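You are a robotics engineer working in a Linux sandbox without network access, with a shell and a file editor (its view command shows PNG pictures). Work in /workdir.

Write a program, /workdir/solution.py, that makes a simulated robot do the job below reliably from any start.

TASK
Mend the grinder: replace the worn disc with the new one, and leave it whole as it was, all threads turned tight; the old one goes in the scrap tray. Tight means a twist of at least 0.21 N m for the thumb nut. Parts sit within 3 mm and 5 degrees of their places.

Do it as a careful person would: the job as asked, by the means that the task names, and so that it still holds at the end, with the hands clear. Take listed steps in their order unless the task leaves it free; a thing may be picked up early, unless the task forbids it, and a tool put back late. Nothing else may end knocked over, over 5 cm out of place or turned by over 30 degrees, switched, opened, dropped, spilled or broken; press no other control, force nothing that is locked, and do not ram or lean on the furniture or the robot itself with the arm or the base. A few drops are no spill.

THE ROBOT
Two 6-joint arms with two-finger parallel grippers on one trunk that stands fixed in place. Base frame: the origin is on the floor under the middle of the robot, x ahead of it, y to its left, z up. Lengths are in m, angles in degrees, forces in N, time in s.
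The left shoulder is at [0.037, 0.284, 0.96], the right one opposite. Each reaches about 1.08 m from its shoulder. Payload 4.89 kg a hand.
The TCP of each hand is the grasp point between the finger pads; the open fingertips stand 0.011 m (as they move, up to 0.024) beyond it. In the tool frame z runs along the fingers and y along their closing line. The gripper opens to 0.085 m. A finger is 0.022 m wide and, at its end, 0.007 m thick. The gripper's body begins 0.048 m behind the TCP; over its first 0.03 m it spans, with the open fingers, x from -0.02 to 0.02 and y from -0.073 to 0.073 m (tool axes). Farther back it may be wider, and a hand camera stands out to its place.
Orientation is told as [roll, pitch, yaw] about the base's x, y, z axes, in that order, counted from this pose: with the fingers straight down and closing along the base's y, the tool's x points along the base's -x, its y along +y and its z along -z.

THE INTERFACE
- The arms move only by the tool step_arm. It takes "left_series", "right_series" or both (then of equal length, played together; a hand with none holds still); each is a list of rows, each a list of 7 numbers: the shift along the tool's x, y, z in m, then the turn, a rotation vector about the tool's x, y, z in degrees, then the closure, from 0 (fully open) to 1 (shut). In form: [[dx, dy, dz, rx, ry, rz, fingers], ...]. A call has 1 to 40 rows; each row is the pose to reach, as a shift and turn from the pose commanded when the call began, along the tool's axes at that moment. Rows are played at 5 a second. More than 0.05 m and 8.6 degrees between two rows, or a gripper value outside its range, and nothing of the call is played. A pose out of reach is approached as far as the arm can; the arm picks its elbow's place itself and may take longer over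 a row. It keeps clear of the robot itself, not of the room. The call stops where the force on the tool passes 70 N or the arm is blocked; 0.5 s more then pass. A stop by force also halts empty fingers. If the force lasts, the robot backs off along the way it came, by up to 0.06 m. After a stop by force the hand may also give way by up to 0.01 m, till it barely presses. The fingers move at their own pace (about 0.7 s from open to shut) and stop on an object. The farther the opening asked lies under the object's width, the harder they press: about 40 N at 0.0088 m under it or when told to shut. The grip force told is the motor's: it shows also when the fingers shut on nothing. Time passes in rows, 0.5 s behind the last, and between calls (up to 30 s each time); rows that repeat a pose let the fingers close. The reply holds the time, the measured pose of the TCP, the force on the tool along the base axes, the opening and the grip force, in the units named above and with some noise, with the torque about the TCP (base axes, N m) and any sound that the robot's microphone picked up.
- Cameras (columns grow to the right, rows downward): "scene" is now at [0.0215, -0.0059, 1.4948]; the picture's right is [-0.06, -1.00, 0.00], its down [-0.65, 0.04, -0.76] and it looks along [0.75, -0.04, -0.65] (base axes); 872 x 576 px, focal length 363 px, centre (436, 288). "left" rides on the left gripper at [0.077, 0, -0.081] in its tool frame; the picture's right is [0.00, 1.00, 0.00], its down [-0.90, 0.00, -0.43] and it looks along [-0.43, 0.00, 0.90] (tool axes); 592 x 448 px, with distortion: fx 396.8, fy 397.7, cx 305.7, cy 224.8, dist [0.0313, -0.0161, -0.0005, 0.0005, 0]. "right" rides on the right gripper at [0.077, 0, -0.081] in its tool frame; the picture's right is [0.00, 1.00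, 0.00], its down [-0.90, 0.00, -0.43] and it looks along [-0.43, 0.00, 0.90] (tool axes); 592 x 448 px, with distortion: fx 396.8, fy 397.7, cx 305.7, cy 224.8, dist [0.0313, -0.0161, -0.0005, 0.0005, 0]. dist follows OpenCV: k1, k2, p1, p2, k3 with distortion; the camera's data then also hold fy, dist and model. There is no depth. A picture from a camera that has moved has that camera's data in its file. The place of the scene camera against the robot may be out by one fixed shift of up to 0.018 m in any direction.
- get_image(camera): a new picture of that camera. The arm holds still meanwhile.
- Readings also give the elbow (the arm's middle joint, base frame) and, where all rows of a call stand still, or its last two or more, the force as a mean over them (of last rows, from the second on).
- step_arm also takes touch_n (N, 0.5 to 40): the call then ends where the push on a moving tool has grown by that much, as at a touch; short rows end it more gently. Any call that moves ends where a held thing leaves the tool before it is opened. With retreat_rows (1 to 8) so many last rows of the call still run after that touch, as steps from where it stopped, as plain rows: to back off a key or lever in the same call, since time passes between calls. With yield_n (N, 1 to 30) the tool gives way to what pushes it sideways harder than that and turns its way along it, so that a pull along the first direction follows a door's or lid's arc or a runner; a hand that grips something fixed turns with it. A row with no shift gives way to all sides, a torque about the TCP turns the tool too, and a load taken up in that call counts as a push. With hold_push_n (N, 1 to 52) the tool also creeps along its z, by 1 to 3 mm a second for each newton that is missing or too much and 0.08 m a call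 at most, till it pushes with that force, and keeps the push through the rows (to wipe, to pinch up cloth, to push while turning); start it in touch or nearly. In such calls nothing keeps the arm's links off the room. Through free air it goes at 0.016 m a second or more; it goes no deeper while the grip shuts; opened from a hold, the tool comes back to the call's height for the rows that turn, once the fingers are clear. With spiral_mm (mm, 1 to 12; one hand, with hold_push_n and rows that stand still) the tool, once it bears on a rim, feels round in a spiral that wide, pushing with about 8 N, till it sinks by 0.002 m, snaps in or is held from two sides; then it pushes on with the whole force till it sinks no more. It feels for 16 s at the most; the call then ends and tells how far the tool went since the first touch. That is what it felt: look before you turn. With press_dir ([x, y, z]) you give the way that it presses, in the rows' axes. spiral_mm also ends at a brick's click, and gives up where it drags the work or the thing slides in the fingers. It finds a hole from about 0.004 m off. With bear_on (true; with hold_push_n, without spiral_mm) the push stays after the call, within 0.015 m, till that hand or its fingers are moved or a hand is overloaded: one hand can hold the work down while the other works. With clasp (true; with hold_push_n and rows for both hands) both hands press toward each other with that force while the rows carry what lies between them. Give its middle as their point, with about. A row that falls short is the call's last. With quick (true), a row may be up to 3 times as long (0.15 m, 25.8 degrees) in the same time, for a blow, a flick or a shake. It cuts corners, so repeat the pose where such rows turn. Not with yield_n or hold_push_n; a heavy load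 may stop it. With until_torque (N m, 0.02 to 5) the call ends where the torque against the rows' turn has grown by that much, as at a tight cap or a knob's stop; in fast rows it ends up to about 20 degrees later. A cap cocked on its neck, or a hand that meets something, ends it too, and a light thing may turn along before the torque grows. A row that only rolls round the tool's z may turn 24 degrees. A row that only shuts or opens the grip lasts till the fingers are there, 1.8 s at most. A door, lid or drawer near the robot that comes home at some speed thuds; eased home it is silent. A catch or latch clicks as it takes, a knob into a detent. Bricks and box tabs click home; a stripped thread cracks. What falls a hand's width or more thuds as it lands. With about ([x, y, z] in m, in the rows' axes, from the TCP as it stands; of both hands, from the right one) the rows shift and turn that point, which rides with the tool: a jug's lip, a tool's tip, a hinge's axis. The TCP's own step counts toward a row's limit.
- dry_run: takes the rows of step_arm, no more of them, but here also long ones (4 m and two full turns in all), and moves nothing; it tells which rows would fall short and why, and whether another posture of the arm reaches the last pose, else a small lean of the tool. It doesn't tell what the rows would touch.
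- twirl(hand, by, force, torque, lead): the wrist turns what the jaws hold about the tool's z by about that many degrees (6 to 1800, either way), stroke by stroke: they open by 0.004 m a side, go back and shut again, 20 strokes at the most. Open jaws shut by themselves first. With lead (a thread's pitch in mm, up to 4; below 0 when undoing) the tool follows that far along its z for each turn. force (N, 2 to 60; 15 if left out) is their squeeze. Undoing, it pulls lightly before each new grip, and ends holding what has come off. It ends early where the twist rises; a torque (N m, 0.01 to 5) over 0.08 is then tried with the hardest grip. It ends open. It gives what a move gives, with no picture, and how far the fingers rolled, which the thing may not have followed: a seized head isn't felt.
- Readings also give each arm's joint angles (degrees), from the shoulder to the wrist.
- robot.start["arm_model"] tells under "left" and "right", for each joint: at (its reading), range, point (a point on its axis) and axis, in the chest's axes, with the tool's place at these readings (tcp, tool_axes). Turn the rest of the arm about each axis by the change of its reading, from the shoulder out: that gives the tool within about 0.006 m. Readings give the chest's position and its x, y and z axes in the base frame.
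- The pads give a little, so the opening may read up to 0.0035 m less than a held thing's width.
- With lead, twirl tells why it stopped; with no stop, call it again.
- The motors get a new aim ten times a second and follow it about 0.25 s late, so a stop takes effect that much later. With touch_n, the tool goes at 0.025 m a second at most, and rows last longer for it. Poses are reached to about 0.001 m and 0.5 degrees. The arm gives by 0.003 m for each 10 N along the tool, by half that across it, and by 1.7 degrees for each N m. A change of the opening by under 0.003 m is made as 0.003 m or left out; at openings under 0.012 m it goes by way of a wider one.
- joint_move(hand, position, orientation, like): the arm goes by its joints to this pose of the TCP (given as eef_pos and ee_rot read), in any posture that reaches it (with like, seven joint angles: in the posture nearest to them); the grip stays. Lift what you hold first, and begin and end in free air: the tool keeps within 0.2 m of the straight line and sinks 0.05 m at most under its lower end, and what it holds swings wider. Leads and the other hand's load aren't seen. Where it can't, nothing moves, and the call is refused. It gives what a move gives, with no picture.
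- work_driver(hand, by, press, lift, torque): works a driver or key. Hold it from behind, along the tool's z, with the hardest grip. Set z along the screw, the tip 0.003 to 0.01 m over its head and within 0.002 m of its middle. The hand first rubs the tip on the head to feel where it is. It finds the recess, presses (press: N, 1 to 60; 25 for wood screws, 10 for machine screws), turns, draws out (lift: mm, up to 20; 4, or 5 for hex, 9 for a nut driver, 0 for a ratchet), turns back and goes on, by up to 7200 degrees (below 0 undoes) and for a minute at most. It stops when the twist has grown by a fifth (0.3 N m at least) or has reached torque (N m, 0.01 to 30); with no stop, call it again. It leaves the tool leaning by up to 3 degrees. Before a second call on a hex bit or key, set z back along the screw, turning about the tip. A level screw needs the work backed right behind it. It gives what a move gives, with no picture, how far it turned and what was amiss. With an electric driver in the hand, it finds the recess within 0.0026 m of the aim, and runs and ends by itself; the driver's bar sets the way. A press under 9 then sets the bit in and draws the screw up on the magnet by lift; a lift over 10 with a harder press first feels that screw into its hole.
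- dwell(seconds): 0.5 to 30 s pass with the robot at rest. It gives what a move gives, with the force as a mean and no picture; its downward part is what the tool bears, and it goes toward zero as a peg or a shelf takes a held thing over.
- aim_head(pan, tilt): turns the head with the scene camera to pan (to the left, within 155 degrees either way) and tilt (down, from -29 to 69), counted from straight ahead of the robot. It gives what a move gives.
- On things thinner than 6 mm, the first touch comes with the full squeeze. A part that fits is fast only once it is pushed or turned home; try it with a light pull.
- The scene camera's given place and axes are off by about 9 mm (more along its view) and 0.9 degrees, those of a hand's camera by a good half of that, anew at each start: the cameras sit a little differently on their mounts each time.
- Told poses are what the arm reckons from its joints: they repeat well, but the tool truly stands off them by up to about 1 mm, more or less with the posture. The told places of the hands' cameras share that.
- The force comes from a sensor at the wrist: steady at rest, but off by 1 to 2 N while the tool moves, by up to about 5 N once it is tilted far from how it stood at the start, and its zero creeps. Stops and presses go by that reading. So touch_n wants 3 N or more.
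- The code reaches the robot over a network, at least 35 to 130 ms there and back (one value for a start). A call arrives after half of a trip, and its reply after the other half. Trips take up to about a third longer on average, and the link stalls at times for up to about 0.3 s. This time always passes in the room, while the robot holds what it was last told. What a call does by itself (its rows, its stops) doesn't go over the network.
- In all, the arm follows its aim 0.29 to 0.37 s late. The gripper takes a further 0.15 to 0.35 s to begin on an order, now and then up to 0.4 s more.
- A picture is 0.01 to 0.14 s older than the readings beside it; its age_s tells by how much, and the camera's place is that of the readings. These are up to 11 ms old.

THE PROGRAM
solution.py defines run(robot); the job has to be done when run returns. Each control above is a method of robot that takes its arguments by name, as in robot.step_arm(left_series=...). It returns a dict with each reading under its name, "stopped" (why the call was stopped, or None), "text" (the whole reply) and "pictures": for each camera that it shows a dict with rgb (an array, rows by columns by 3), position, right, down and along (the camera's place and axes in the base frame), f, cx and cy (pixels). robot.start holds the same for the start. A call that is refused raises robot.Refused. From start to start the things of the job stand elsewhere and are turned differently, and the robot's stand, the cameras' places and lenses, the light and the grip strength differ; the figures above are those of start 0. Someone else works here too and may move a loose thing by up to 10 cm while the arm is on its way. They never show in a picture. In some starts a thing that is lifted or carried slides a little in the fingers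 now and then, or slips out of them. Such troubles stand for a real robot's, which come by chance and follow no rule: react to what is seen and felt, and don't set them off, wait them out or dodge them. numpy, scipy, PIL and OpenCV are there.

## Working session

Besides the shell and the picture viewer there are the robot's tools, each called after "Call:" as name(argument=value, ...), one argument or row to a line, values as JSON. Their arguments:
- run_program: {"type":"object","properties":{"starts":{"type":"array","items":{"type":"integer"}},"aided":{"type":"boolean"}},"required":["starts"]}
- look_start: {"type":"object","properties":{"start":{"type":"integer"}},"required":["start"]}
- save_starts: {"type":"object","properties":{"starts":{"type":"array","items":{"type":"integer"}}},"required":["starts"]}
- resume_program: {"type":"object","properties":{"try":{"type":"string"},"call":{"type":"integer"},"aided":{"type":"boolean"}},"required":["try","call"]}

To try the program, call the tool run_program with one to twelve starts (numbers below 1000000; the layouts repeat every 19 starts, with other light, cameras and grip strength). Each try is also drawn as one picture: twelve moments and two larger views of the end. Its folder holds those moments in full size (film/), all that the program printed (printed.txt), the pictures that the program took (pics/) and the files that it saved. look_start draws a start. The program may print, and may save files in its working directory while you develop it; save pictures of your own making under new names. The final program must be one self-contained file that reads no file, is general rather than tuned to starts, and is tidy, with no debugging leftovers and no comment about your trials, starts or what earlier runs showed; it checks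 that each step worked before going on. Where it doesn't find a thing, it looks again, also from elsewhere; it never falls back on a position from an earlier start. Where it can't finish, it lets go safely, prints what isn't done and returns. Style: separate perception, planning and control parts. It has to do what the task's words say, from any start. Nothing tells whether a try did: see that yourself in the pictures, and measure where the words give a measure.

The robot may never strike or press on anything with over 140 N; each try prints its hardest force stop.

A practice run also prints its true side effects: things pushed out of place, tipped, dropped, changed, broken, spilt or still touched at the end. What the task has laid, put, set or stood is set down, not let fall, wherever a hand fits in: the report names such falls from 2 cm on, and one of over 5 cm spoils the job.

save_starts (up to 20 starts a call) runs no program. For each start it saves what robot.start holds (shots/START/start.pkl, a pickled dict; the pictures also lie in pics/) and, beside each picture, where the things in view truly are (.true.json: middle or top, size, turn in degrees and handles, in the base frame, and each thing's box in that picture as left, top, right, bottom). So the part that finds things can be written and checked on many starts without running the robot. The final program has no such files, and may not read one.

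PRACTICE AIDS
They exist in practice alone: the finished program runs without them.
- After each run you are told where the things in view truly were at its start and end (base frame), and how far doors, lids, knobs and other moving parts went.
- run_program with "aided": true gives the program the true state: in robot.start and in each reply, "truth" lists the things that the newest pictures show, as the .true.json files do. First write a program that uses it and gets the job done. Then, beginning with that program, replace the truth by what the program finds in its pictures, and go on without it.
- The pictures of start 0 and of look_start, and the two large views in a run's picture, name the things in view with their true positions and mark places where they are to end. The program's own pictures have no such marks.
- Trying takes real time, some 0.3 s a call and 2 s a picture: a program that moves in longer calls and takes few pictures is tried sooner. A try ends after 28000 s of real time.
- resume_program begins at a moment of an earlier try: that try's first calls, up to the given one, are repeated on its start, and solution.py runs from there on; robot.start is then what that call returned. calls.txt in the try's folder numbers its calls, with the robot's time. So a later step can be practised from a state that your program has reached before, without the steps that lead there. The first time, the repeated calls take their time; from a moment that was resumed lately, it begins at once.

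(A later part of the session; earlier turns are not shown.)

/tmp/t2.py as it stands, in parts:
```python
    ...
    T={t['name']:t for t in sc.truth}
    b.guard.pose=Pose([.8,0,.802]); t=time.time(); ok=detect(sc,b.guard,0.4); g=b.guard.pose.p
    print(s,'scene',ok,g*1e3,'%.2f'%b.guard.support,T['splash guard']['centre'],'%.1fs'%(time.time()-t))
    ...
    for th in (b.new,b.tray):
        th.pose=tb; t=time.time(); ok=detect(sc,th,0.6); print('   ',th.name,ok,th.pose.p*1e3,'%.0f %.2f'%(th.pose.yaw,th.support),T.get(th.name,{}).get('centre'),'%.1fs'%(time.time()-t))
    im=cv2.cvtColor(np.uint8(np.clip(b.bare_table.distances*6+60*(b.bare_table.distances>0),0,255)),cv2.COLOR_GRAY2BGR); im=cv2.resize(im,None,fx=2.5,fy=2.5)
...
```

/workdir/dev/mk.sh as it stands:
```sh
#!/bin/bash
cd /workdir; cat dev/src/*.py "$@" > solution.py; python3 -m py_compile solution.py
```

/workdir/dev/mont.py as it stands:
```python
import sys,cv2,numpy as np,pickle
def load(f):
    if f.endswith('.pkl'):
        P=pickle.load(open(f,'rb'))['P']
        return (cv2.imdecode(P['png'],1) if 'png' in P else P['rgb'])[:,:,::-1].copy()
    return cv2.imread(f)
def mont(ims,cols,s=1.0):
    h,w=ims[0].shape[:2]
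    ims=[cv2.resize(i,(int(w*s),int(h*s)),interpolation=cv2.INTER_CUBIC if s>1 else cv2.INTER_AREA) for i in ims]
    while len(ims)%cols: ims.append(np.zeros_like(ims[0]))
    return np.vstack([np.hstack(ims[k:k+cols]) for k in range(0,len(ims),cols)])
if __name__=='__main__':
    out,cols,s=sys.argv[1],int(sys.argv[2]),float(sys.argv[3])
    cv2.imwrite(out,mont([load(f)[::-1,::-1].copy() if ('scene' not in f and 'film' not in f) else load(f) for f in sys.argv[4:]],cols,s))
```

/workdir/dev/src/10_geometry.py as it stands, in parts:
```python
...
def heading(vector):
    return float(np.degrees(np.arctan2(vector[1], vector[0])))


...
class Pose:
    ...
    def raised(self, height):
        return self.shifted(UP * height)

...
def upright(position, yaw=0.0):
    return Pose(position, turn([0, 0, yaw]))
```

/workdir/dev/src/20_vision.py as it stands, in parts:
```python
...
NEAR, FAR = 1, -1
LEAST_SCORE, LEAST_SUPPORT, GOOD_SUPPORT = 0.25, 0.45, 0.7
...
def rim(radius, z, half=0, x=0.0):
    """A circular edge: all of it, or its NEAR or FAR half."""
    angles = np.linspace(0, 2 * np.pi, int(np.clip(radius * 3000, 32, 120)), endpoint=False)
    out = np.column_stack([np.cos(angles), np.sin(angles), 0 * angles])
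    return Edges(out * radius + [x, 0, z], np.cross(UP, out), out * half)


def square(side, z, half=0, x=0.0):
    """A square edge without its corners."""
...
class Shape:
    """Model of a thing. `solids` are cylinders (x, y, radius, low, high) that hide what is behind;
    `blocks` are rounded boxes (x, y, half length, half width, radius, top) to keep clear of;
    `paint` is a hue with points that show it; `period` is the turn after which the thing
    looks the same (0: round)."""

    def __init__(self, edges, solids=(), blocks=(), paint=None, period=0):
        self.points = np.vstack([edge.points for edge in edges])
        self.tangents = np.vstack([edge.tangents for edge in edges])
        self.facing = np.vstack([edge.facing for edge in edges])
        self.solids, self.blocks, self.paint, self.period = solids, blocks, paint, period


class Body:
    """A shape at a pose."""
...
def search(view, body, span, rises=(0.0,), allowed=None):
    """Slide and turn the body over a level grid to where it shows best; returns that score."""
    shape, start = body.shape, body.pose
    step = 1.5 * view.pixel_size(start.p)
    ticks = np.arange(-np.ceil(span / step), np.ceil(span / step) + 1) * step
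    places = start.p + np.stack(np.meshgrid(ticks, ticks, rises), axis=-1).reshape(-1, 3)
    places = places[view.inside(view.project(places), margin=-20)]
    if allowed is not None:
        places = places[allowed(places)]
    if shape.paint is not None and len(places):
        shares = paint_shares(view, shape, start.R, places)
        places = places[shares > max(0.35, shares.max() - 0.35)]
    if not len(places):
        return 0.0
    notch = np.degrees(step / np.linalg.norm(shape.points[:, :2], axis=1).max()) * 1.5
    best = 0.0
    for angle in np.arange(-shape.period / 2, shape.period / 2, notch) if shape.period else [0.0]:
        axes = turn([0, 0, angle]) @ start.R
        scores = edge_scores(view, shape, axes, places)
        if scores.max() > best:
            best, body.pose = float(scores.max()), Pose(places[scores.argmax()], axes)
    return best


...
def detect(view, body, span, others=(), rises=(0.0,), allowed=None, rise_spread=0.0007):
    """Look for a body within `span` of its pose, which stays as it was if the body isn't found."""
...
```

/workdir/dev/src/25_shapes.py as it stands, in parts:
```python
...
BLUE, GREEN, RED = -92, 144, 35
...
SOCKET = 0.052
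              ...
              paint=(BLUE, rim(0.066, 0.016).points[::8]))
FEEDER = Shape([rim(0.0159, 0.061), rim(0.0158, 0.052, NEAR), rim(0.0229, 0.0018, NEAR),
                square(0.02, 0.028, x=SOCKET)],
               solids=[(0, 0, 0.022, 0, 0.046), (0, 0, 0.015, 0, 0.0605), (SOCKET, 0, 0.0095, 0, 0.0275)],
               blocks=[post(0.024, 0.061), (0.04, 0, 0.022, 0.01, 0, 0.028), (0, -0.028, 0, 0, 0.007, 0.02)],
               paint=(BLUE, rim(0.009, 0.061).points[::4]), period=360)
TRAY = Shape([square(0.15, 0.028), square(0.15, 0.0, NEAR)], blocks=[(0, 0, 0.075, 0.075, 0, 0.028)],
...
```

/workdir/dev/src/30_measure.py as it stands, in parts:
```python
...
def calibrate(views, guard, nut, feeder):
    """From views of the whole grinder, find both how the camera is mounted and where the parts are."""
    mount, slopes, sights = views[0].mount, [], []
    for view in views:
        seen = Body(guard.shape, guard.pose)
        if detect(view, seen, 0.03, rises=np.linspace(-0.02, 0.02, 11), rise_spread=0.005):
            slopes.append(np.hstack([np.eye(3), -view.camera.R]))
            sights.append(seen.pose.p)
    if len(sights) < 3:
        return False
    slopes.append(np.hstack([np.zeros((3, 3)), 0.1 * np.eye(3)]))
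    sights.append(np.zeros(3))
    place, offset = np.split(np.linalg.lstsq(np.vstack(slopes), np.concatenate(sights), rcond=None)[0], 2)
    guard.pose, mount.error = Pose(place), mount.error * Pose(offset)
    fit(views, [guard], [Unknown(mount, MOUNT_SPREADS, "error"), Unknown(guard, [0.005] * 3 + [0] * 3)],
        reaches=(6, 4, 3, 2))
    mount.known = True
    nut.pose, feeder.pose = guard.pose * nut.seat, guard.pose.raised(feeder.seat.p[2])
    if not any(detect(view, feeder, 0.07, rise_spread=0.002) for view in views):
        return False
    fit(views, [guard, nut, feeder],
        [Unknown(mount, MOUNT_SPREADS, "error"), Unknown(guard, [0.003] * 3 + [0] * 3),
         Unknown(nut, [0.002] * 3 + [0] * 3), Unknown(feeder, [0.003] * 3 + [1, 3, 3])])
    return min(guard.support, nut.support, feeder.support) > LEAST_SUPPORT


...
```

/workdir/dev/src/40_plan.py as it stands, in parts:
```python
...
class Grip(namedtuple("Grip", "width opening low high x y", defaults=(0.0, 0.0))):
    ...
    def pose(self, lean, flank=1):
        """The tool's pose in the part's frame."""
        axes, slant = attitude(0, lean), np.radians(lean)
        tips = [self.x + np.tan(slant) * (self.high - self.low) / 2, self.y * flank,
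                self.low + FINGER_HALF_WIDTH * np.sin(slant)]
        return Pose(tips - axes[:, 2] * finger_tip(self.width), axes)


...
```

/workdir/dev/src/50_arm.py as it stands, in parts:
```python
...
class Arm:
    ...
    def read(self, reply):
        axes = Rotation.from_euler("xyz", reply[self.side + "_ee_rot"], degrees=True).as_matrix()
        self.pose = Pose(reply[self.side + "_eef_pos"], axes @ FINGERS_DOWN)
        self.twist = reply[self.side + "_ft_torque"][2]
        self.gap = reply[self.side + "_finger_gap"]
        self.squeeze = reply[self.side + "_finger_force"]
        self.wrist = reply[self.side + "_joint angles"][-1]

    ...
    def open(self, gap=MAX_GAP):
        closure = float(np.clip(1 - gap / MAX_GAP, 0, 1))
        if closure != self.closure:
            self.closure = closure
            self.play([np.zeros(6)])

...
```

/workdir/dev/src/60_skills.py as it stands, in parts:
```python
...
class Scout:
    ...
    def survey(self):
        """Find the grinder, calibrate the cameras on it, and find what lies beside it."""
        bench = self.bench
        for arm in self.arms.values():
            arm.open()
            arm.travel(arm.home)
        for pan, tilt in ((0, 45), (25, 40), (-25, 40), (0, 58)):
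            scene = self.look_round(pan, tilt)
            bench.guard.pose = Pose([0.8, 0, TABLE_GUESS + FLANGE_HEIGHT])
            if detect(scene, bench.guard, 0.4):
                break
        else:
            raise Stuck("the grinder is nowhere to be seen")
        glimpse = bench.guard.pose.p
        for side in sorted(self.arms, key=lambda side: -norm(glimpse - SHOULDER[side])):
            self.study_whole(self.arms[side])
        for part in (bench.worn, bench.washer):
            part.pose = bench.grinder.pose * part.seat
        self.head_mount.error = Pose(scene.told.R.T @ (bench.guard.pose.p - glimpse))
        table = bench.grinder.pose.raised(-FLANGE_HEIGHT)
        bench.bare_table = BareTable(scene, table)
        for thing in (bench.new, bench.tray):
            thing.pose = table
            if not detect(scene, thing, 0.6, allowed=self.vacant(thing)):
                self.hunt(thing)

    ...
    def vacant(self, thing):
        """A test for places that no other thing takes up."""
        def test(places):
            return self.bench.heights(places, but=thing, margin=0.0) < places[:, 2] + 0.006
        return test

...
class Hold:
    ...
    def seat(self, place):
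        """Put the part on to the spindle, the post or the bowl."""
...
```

View /tmp/m3.png

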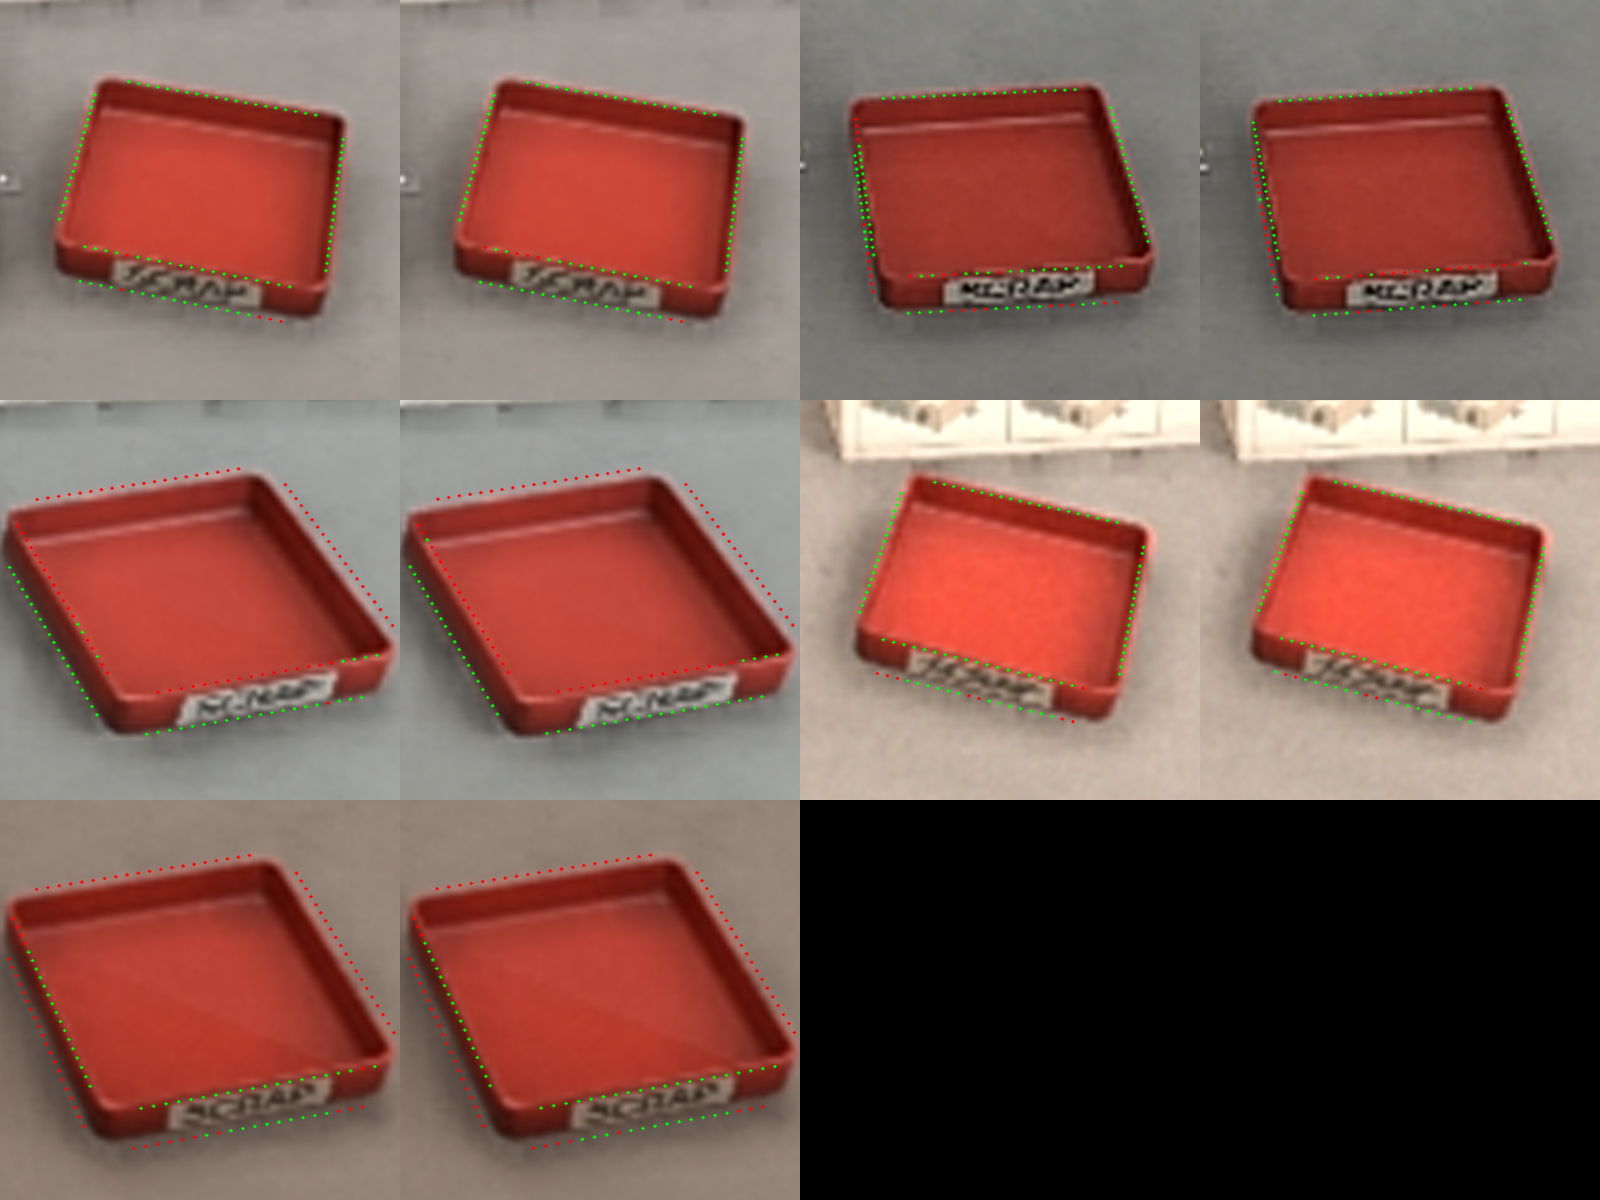

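```bash
cd /workdir; python3 - <<'E'
import json,glob
for s in range(19):
    f=[x for x in glob.glob(f'shots/{s}/pics/*scene*.true.json')][0]
    T=json.load(open(f))
    T=T if isinstance(T,list) else T.get('things',T)
    print(s,[(t['name'][:9],t.get('size')) for t in T if t['name'] in('lap scrap','scrap tray','new disc','splash guard')], [ (t['centre'],t['yaw']) for t in T if 'scrap' in t['name']])
print(T[-1])
E
```

```text
Traceback (most recent call last):
  File "<stdin>", line 6, in <module>
KeyError: 'centre'
```

```bash
cd /workdir; python3 - <<'E'
import json,glob
for s in range(19):
    f=[x for x in glob.glob(f'shots/{s}/pics/*scene*.true.json')][0]
    T=json.load(open(f))
    T=T if isinstance(T,list) else T.get('things',T)
    print(s,[{k:v for k,v in t.items() if k not in('box',)} for t in T if 'scrap' in t['name']])
print([t['name'] for t in T])
E
```

```text
0 [{'name': 'lap scrap', 'top': [0.774, -0.21, 0.744], 'size': [0.144, 0.144], 'yaw': -105.0}, {'name': 'scrap tray', 'centre': [0.774, -0.21, 0.754], 'size': [0.15, 0.15, 0.028], 'yaw': -105.0, 'tilt': 0, 'foot_top_z': [0.74, 0.768]}]
1 [{'name': 'lap scrap', 'top': [0.866, -0.145, 0.744], 'size': [0.144, 0.144], 'yaw': -100.0}]
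2 [{'name': 'lap scrap', 'top': [0.805, -0.114, 0.744], 'size': [0.144, 0.144], 'yaw': -83.0}]
3 [{'name': 'lap scrap', 'top': [0.713, -0.196, 0.744], 'size': [0.144, 0.144], 'yaw': -81.0}, {'name': 'scrap tray', 'centre': [0.713, -0.196, 0.754], 'size': [0.15, 0.15, 0.028], 'yaw': -81.0, 'tilt': 0, 'foot_top_z': [0.74, 0.768]}]
4 [{'name': 'lap scrap', 'top': [0.867, -0.197, 0.744], 'size': [0.144, 0.144], 'yaw': -83.0}]
5 [{'name': 'lap scrap', 'top': [0.783, -0.276, 0.744], 'size': [0.144, 0.144], 'yaw': -69.0}, {'name': 'scrap tray', 'centre': [0.783, -0.276, 0.754], 'size': [0.15, 0.15, 0.028], 'yaw': -69.0, 'tilt': 0, 'foot_top_z': [0.74, 0.768]}]
6 [{'name': 'lap scrap', 'top': [0.761, -0.218, 0.744], 'size': [0.144, 0.144], 'yaw': -81.0}, {'name': 'scrap tray', 'centre': [0.761, -0.218, 0.754], 'size': [0.15, 0.15, 0.028], 'yaw': -81.0, 'tilt': 0, 'foot_top_z': [0.74, 0.768]}]
7 [{'name': 'lap scrap', 'top': [0.843, -0.335, 0.744], 'size': [0.144, 0.144], 'yaw': -76.0}]
8 [{'name': 'lap scrap', 'top': [0.892, -0.159, 0.744], 'size': [0.144, 0.144], 'yaw': -63.0}]
9 [{'name': 'lap scrap', 'top': [0.787, -0.262, 0.744], 'size': [0.144, 0.144], 'yaw': -110.0}, {'name': 'scrap tray', 'centre': [0.787, -0.262, 0.754], 'size': [0.15, 0.15, 0.028], 'yaw': -110.0, 'tilt': 0, 'foot_top_z': [0.74, 0.768]}]
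10 [{'name': 'lap scrap', 'top': [0.773, -0.22, 0.744], 'size': [0.144, 0.144], 'yaw': -77.0}]
11 [{'name': 'lap scrap', 'top': [0.852, -0.322, 0.744], 'size': [0.144, 0.144], 'yaw': -105.0}, {'name': 'scrap tray', 'centre': [0.852, -0.322, 0.754], 'size': [0.15, 0.15, 0.028], 'yaw': -105.0, 'tilt': 0, 'foot_top_z': [0.74, 0.768]}]
12 [{'name': 'lap scrap', 'top': [0.744, -0.246, 0.744], 'size': [0.144, 0.144], 'yaw': -89.0}, {'name': 'scrap tray', 'centre': [0.744, -0.246, 0.754], 'size': [0.15, 0.15, 0.028], 'yaw': -89.0, 'tilt': 0, 'foot_top_z': [0.74, 0.768]}]
13 [{'name': 'lap scrap', 'top': [0.734, -0.144, 0.744], 'size': [0.144, 0.144], 'yaw': -82.0}]
14 [{'name': 'lap scrap', 'top': [0.837, -0.269, 0.744], 'size': [0.144, 0.144], 'yaw': -89.0}, {'name': 'scrap tray', 'centre': [0.837, -0.269, 0.754], 'size': [0.15, 0.15, 0.028], 'yaw': -89.0, 'tilt': 0, 'foot_top_z': [0.74, 0.768]}]
15 [{'name': 'lap scrap', 'top': [0.79, -0.296, 0.744], 'size': [0.144, 0.144], 'yaw': -83.0}, {'name': 'scrap tray', 'centre': [0.79, -0.296, 0.754], 'size': [0.15, 0.15, 0.028], 'yaw': -83.0, 'tilt': 0, 'foot_top_z': [0.74, 0.768]}]
16 [{'name': 'lap scrap', 'top': [0.829, -0.279, 0.744], 'size': [0.144, 0.144], 'yaw': -75.0}]
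17 [{'name': 'lap scrap', 'top': [0.747, -0.131, 0.744], 'size': [0.144, 0.144], 'yaw': -101.0}, {'name': 'scrap tray', 'centre': [0.747, -0.131, 0.754], 'size': [0.15, 0.15, 0.028], 'yaw': -101.0, 'tilt': 0, 'foot_top_z': [0.74, 0.768]}]
18 [{'name': 'lap scrap', 'top': [0.818, -0.249, 0.744], 'size': [0.144, 0.144], 'yaw': -87.0}, {'name': 'scrap tray', 'centre': [0.818, -0.249, 0.754], 'size': [0.15, 0.15, 0.028], 'yaw': -87.0, 'tilt': 0, 'foot_top_z': [0.74, 0.768]}]
['new disc', 'clamp washer', 'splash guard', 'drip feeder', 'thumb nut', 'worn disc', 'lap scrap', 'scrap tray']
```

```bash
cd /workdir; ls runs/016_start0/*.pkl runs/013_start0/*.pkl runs/010_start0/*.pkl runs/009_start0/*.pkl | tr '\n' ' '; python3 dev/mont.py /tmp/m.png 3 0.9 runs/008_start2/right{0,1,2,3,4}.pkl runs/008_start2/left0.pkl
```

```text
runs/009_start0/d0.pkl runs/009_start0/d1.pkl runs/009_start0/d2.pkl runs/009_start0/d3.pkl runs/009_start0/d4.pkl runs/009_start0/d5.pkl runs/009_start0/d6.pkl runs/009_start0/d7.pkl runs/010_start0/e0.pkl runs/013_start0/g0.pkl runs/013_start0/g1.pkl runs/013_start0/g2.pkl runs/013_start0/g3.pkl runs/013_start0/g4.pkl runs/013_start0/g5.pkl runs/013_start0/g6.pkl runs/013_start0/g7.pkl runs/013_start0/g8.pkl runs/013_start0/g9.pkl runs/016_start0/bare0.pkl runs/016_start0/bare1.pkl runs/016_start0/bare2.pkl runs/016_start0/bare3.pkl runs/016_start0/bare4.pkl runs/016_start0/bare5.pkl runs/016_start0/bare6.pkl runs/016_start0/bare7.pkl runs/016_start0/bare8.pkl runs/016_start0/bare9.pkl runs/016_start0/disc0.pkl runs/016_start0/disc1.pkl runs/016_start0/disc2.pkl runs/016_start0/disc3.pkl runs/016_start0/disc4.pkl runs/016_start0/disc5.pkl runs/016_start0/disc6.pkl runs/016_start0/disc7.pkl runs/016_start0/disc8.pkl runs/016_start0/disc9.pkl runs/016_start0/feeder0.pkl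 runs/016_start0/feeder1.pkl runs/016_start0/feeder2.pkl runs/016_start0/feeder3.pkl runs/016_start0/feeder4.pkl runs/016_start0/feeder5.pkl runs/016_start0/feeder6.pkl runs/016_start0/feeder7.pkl runs/016_start0/feeder8.pkl runs/016_start0/feeder9.pkl runs/016_start0/guard0.pkl runs/016_start0/guard1.pkl runs/016_start0/guard2.pkl runs/016_start0/guard3.pkl runs/016_start0/guard4.pkl runs/016_start0/guard5.pkl runs/016_start0/guard6.pkl runs/016_start0/guard7.pkl runs/016_start0/guard8.pkl runs/016_start0/guard9.pkl runs/016_start0/nut0.pkl runs/016_start0/nut1.pkl runs/016_start0/nut2.pkl runs/016_start0/nut3.pkl runs/016_start0/nut4.pkl runs/016_start0/nut5.pkl runs/016_start0/nut6.pkl runs/016_start0/nut7.pkl runs/016_start0/nut8.pkl runs/016_start0/nut9.pkl runs/016_start0/washer0.pkl runs/016_start0/washer1.pkl runs/016_start0/washer2.pkl runs/016_start0/washer3.pkl runs/016_start0/washer4.pkl runs/016_start0/washer5.pkl runs/016_start0/washer6.pkl runs/016_start0/washer7.pkl runs/016_start0/washer8.pkl runs/016_start0/washer9.pkl runs/016_start0/worn0.pkl runs/016_start0/worn1.pkl runs/016_start0/worn2.pkl runs/016_start0/worn3.pkl runs/016_start0/worn4.pkl runs/016_start0/worn5.pkl runs/016_start0/worn6.pkl runs/016_start0/worn7.pkl runs/016_start0/worn8.pkl runs/016_start0/worn9.pkl 
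```

View /tmp/m.png

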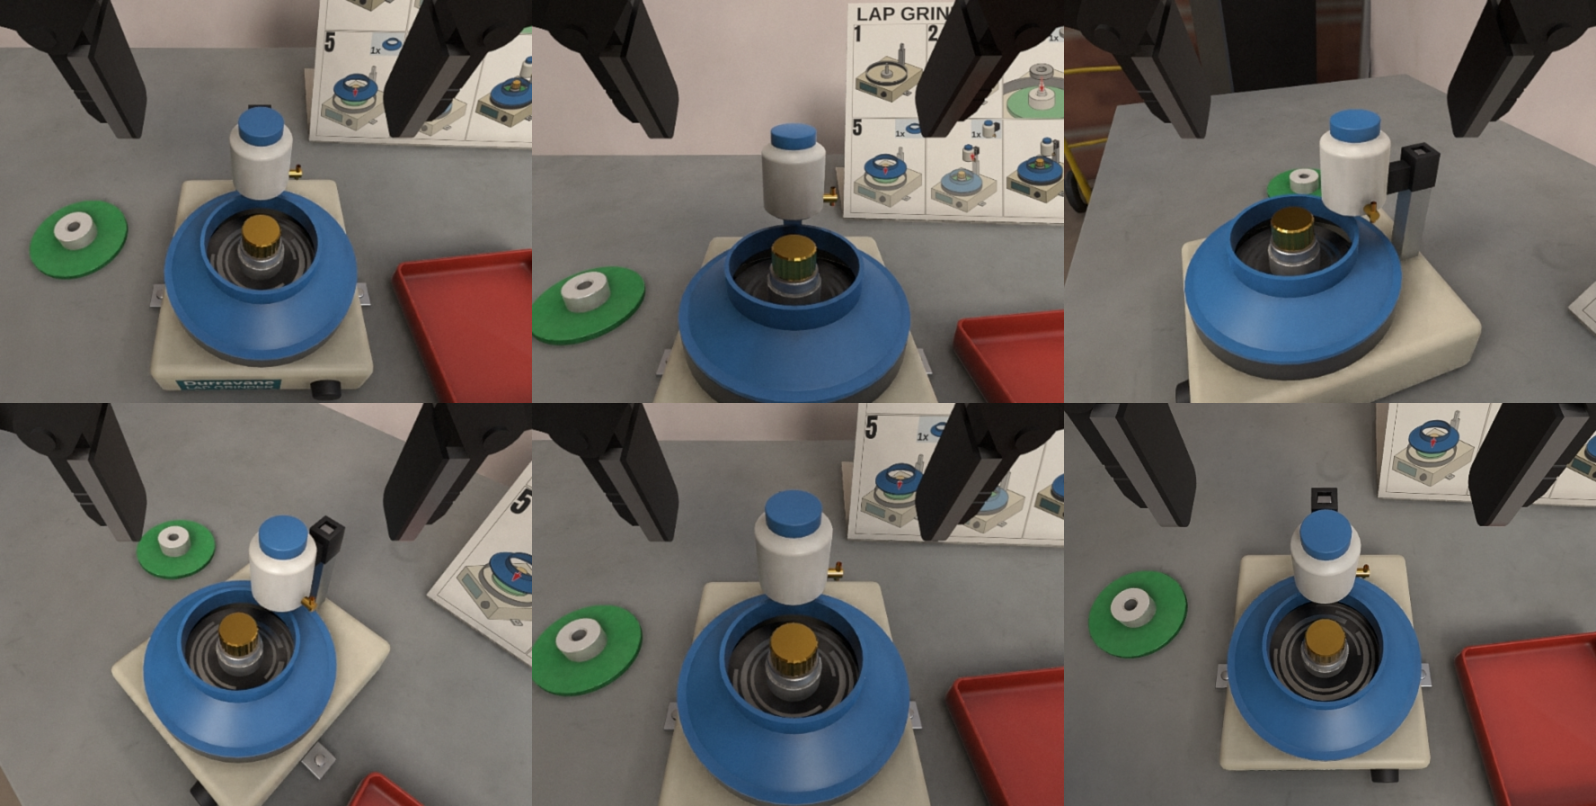

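```bash
cd /workdir; python3 dev/mont.py /tmp/m.png 3 0.9 runs/016_start0/feeder{0,1,2,4,6,8}.pkl; cat /tmp/t1.py | head -40
```

```text
exec(open('dev/core.py').read().replace('__file__','"/workdir/dev/core.py"'))
import time,sys
sys.path.insert(0,'dev'); from mont import mont
MM=pickle.load(open('dev/MM.pkl','rb'))
def M(s,side):
    m=Mount(); m.error=Pose(*MM[(s,side)]); m.known=True; return m
ims=[]
cases=[('009_start0/d0','left',NEW_DISC,(.762,.191,.74),.12),('009_start0/d1','left',NEW_DISC,(.762,.191,.74),.03),('009_start0/d2','left',NEW_DISC,(.763,.191,.867),.01),
('009_start0/d4','left',NUT,(.66,.17,.74),.1),('009_start0/d5','left',WASHER,(.619,.001,.74),.1),('009_start0/d6','left',WASHER,(.619,0,.8755),.01),('010_start0/e0','left',NUT,(.66,.17,.872),.01),
('013_start0/g0','right',GUARD,(.72,-.415,.74),.12),('013_start0/g1','right',GUARD,(.72,-.415,.878),.01),('013_start0/g3','left',FEEDER,(.669,.34,.74),.1),('013_start0/g4','left',FEEDER,(.669,.34,.74),.1),('013_start0/g8','left',FEEDER,(.669,.34,.929),.005),
('005_start0/c10','right',TRAY,(.774,-.21,.74),.1),('005_start0/c10','right',WORN_DISC,(.773,-.21,.744),.1),('005_start0/c11','right',BARE_GRINDER,(.8,0,.802),.01),('004_start0/b6','right',OPEN_GRINDER,(.8,0,.802),.01),('005_start0/c8','right',WORN_DISC,(.799,.001,.866),.01),('005_start0/c7','right',WORN_DISC,(.8,0,.802),.01)]
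for f,side,S,p,span in cases:
    v=loadview('runs/'+f+'.pkl',M(0,side),gap=0.05)
    b=Body(S,Pose(p)); t=time.time()
    if f.endswith('g8'): sc=0; fit([v],[b],[Unknown(b,[.003,.0003,.003,.5,5,.5])],reaches=(12,8,5,3,2,1.5)); ok=1
    else:
        sc=search(v,Body(S,Pose(p)),span); t=time.time(); ok=detect(v,b,span)
    print(f,ok,'score %.2f supp %.2f'%(sc,b.support),np.round((b.pose.p-p)*1e3,1),'yaw %.1f'%b.pose.yaw,'%.1fs'%(time.time()-t))
    n=int(np.ptp(v.project(b.pose.apply(S.points)),axis=0).max()*2+30)
    ims.append(cv2.resize(draw(v,[b],crop=min(n,900)),(330,330),interpolation=cv2.INTER_AREA))
cv2.imwrite('/tmp/m2.png',mont(ims,6))
```

View /tmp/m.png

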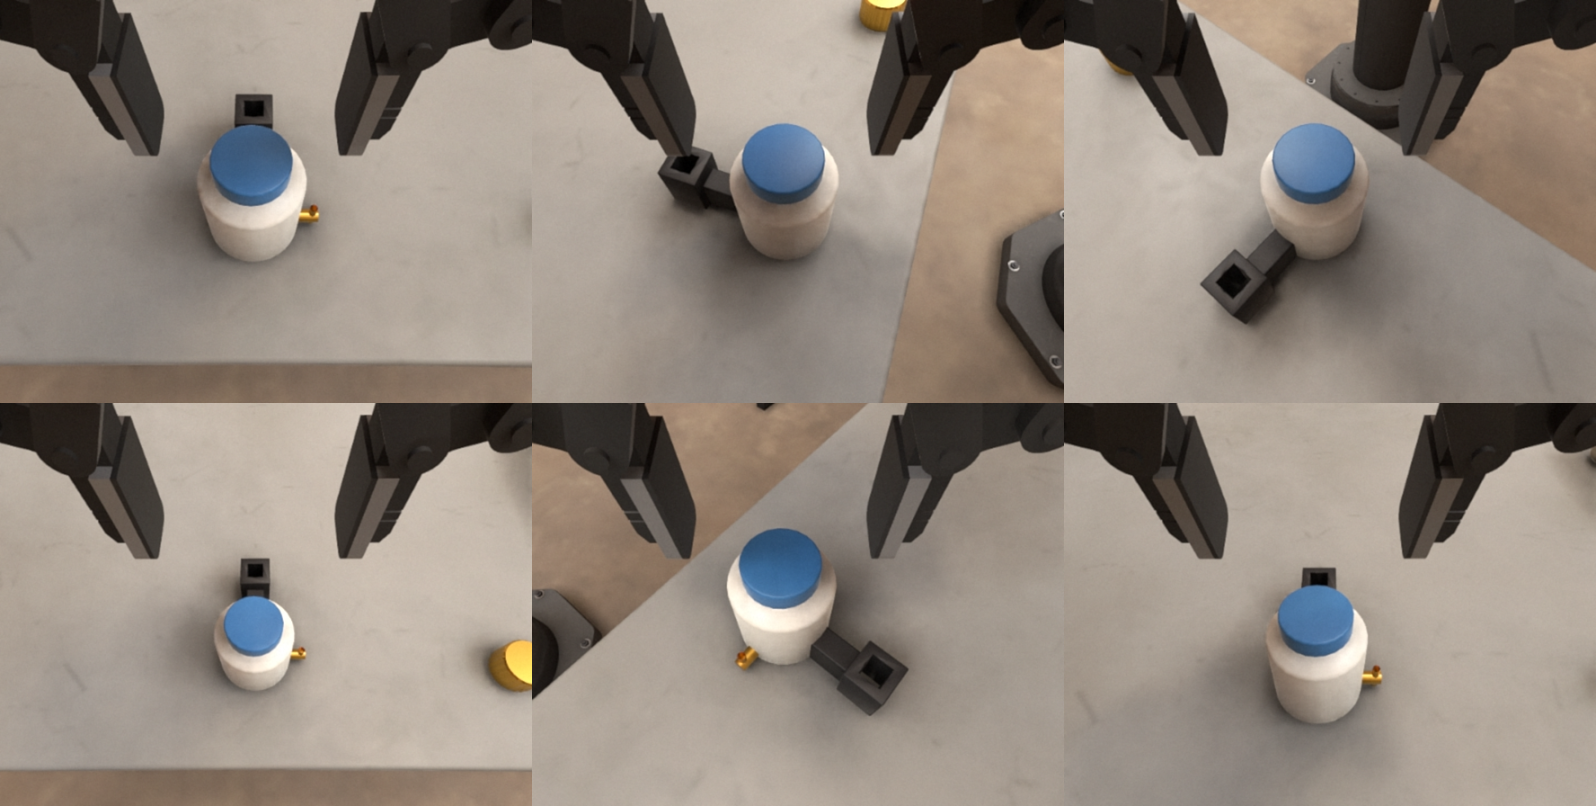

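```bash
cd /workdir; python3 - <<'E'
import re
def sub(f,a,b,n=1):
    p='dev/src/'+f; s=open(p).read(); assert s.count(a)>=1,(f,a); open(p,'w').write(s.replace(a,b) if n==0 else s.replace(a,b,n))
sub('20_vision.py','''    looks the same (0: round)."""

    def __init__(self, edges, solids=(), blocks=(), paint=None, period=0):''','''    looks the same (0: round); `pieces` are simpler shapes to search for in its stead, one by one."""

    def __init__(self, edges, solids=(), blocks=(), paint=None, period=0, pieces=()):''')
sub('20_vision.py','''        self.solids, self.blocks, self.paint, self.period = solids, blocks, paint, period
''','''        self.solids, self.blocks, self.paint = solids, blocks, paint
        self.period, self.pieces = period, pieces
''')
sub('20_vision.py','''    shape, start = body.shape, body.pose
    step =''','''    shape, start = body.shape, body.pose
    if shape.pieces:
        first, second = (Body(piece, start) for piece in shape.pieces)
        score = search(view, first, span, rises, allowed)
        second.pose = first.pose
        score = min(score, search(view, second, 0.002))
        body.pose = second.pose
        return score
    step =''')
sub('25_shapes.py','''FEEDER = Shape([rim(0.0159, 0.061), rim(0.0158, 0.052, NEAR), rim(0.0229, 0.0018, NEAR),
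                square(0.02, 0.028, x=SOCKET)],
''','''BOTTLE = Shape([rim(0.0159, 0.061), rim(0.0158, 0.052, NEAR), rim(0.0229, 0.0018, NEAR)],
               paint=(BLUE, rim(0.009, 0.061).points[::4]))
BRACKET = Shape([square(0.02, 0.028, x=SOCKET)], period=360)
FEEDER = Shape([BOTTLE, BRACKET],
''')
sub('25_shapes.py','''               paint=(BLUE, rim(0.009, 0.061).points[::4]), period=360)''','''               period=360, pieces=(BOTTLE, BRACKET))''')
sub('30_measure.py','''    nut.pose, feeder.pose = guard.pose * nut.seat, guard.pose.raised(feeder.seat.p[2])
    if not any(detect(view, feeder, 0.07, rise_spread=0.002) for view in views):
        return False
''','''    bottle = Body(BOTTLE, guard.pose.raised(feeder.seat.p[2]))
    if not any(detect(view, bottle, 0.06, rise_spread=0.002) for view in views):
        return False
    nut.pose = guard.pose * nut.seat
    feeder.pose = upright(bottle.pose.p, heading(bottle.pose.p - guard.pose.p))
''')
sub('60_skills.py','''            if detect(scene, bench.guard, 0.4):''','''            if detect(scene, bench.guard, 0.4, rise_spread=0.02):''')
sub('60_skills.py','''            if not detect(scene, thing, 0.6, allowed=self.vacant(thing)):''','''            if search(scene, thing, 0.6, allowed=self.vacant(thing)) < 2 * LEAST_SCORE:''')
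E
sed -i 's/ok=detect(sc,b.guard,0.4)/ok=detect(sc,b.guard,0.4,rise_spread=0.02)/; s/ok=detect(sc,th,0.6)/ok=round(search(sc,th,0.6),2)/' /tmp/t2.py; time python3 /tmp/t2.py | grep -v park; dev/mk.sh dev/dbg.py
```

```text
0 scene True [816.2  -1.8 805.5] 0.85 [0.8, 0.0, 0.822] 0.2s
    left 6 True True [799.9  -0.7 802.9] -0.14 [-4.2  3.6 -0.2] 0.94 0.89 0.95 2.8s
    right 6 True True [800.6  -0.8 802.5] -0.26 [ 0.8 -2.2 -1.9] 0.93 0.86 0.97 2.9s
    new disc 0.81 [759.9 188.9 740.5] -0 0.00 [0.762, 0.191, 0.752] 0.1s
    scrap tray 0.79 [ 773.5 -213.   740.5] -16 0.00 None 0.2s
2 scene True [876.3 114.2 803.6] 0.81 [0.85, 0.1, 0.822] 0.2s
    left 6 True True [850.4  99.8 800.8] 0.01 [ 4.6 -0.2  6. ] 0.93 0.82 0.96 2.8s
    right 5 True True [850.1 100.1 801.6] -0.13 [  2.8   1.4 -11.4] 0.91 0.73 0.94 2.4s
    new disc 0.77 [921.7 301.5 739.6] -0 0.00 [0.919, 0.297, 0.752] 0.1s
    scrap tray 0.76 [ 800.8 -114.7  739.6] 4 0.00 None 0.2s
7 scene True [819.1 -97.2 798. ] 0.85 [0.8, -0.1, 0.822] 0.2s
    left 5 True True [ 800.5 -100.1  802.5] 0.05 [ 3.2 -0.9 -2.4] 0.93 0.93 0.97 2.3s
    right 7 True True [ 800.7 -100.3  802.1] -0.10 [7.1 5.7 6.5] 0.89 0.85 0.92 2.7s
    new disc 0.82 [812.  122.  740.1] -0 0.00 [0.807, 0.124, 0.752] 0.3s
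    scrap tray 0.74 [ 845.9 -334.   740.1] 13 0.00 None 0.4s
9 scene True [799.6   3.9 806.5] 0.82 [0.8, 0.0, 0.822] 0.2s
    left 6 True True [800.6  -0.5 803.2] -0.07 [-2.9  3.4 -3.3] 0.94 0.90 0.96 2.9s
    right 6 True True [799.9   0.2 801.6] 0.16 [ 0.5  1.6 -9.6] 0.91 0.80 0.96 3.2s
    new disc 0.78 [790.7 221.1 739.6] 0 0.00 [0.787, 0.216, 0.752] 0.2s
    scrap tray 0.8 [ 781.5 -266.6  739.6] -20 0.00 None 0.3s
10 scene True [762.5   8.2 798.9] 0.70 [0.8, 0.0, 0.822] 0.2s
    left 6 True True [799.8  -0.2 802.2] -0.04 [ 2.8  1.5 -6.5] 0.93 0.90 0.96 3.1s
    right 6 True True [800.   -0.4 801.6] 0.00 [-3.5  0.9 -2.6] 0.90 0.84 0.94 2.9s
    new disc 0.81 [830.  179.9 739.6] 0 0.00 [0.829, 0.187, 0.752] 0.3s
    scrap tray 0.73 [ 777.5 -222.   739.6] 13 0.00 None 0.4s
real	0m32.403s
user	0m28.878s
sys	0m5.077s
```

Call:
run_program(
  starts=[0],
  aided=true,
)

```text
start 0: the program ran to its end; ended at 345 s after 223 calls; force stops 0; side effects: none; picture: runs/017_start0/film.png
truly, at the start (base frame, m): new disc middle [0.762, 0.191, 0.752], turned 129.0 degrees; clamp washer middle [0.8, 0.0, 0.831], turned -90.0 degrees; splash guard middle [0.8, 0.0, 0.822], turned -90.0 degrees; drip feeder middle [0.865, -0.005, 0.89], turned -90.0 degrees; thumb nut middle [0.8, 0.0, 0.844], turned -90.0 degrees; worn disc middle [0.8, 0.0, 0.814], turned -90.0 degrees; lap scrap top [0.774, -0.21, 0.744], turned -105.0 degrees; scrap tray middle [0.774, -0.21, 0.754], turned -105.0 degrees
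truly, at the end (base frame, m): new disc middle [0.762, 0.191, 0.752], turned 129.0 degrees; clamp washer middle [0.8, 0.0, 0.831], turned -90.0 degrees; splash guard middle [0.8, 0.388, 0.76], turned -91.0 degrees; thumb nut middle [0.8, 0.0, 0.845], turned -63.0 degrees; worn disc middle [0.8, 0.0, 0.814], turned -90.0 degrees; lap scrap top [0.774, -0.21, 0.744], turned -105.0 degrees; scrap tray middle [0.774, -0.21, 0.754], turned -105.0 degrees; leaflet middle [1.072, -0.188, 0.873], turned -86.0 degrees
Stopped: the thumb nut won't come off. Not done: take the thumb nut off; take the clamp washer off; lay the worn disc in the scrap tray; put the new disc on; put the clamp washer on; screw the thumb nut tight; put the splash guard on; put the drip feeder on.
Traceback (most recent call last):
  File "solution.py", line 1465, in run
    try: _run(_Spy(robot))
         ~~~~^^^^^^^^^^^^^
  File "solution.py", line 1395, in run
    fitter.stand_clear()
    ~~~~~~~~~~~~~~~~~~^^
  File "solution.py", line 1363, in stand_clear
    self.scout.go_home(arm)
    ~~~~~~~~~~~~~~~~~~^^^^^
  File "solution.py", line 938, in go_home
    self.go(arm, arm.home)
    ~~~~~~~^^^^^^^^^^^^^^^
  File "solution.py", line 934, in go
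    arm.travel(*route(self.bench, arm.aim, pose, hand_underside(arm.gap), 0.02, 0.06), rest=3)
    ~~~~~~~~~~^^^^^^^^^^^^^^^^^^^^^^^^^^^^^^^^^^^^^^^^^^^^^^^^^^^^^^^^^^^^^^^^^^^^^^^^^^^^^^^^
  File "solution.py", line 876, in travel
    raise Mishap(f"the {self.side} arm was stopped on its way")
<run_path>.Mishap: the right arm was stopped on its way
```

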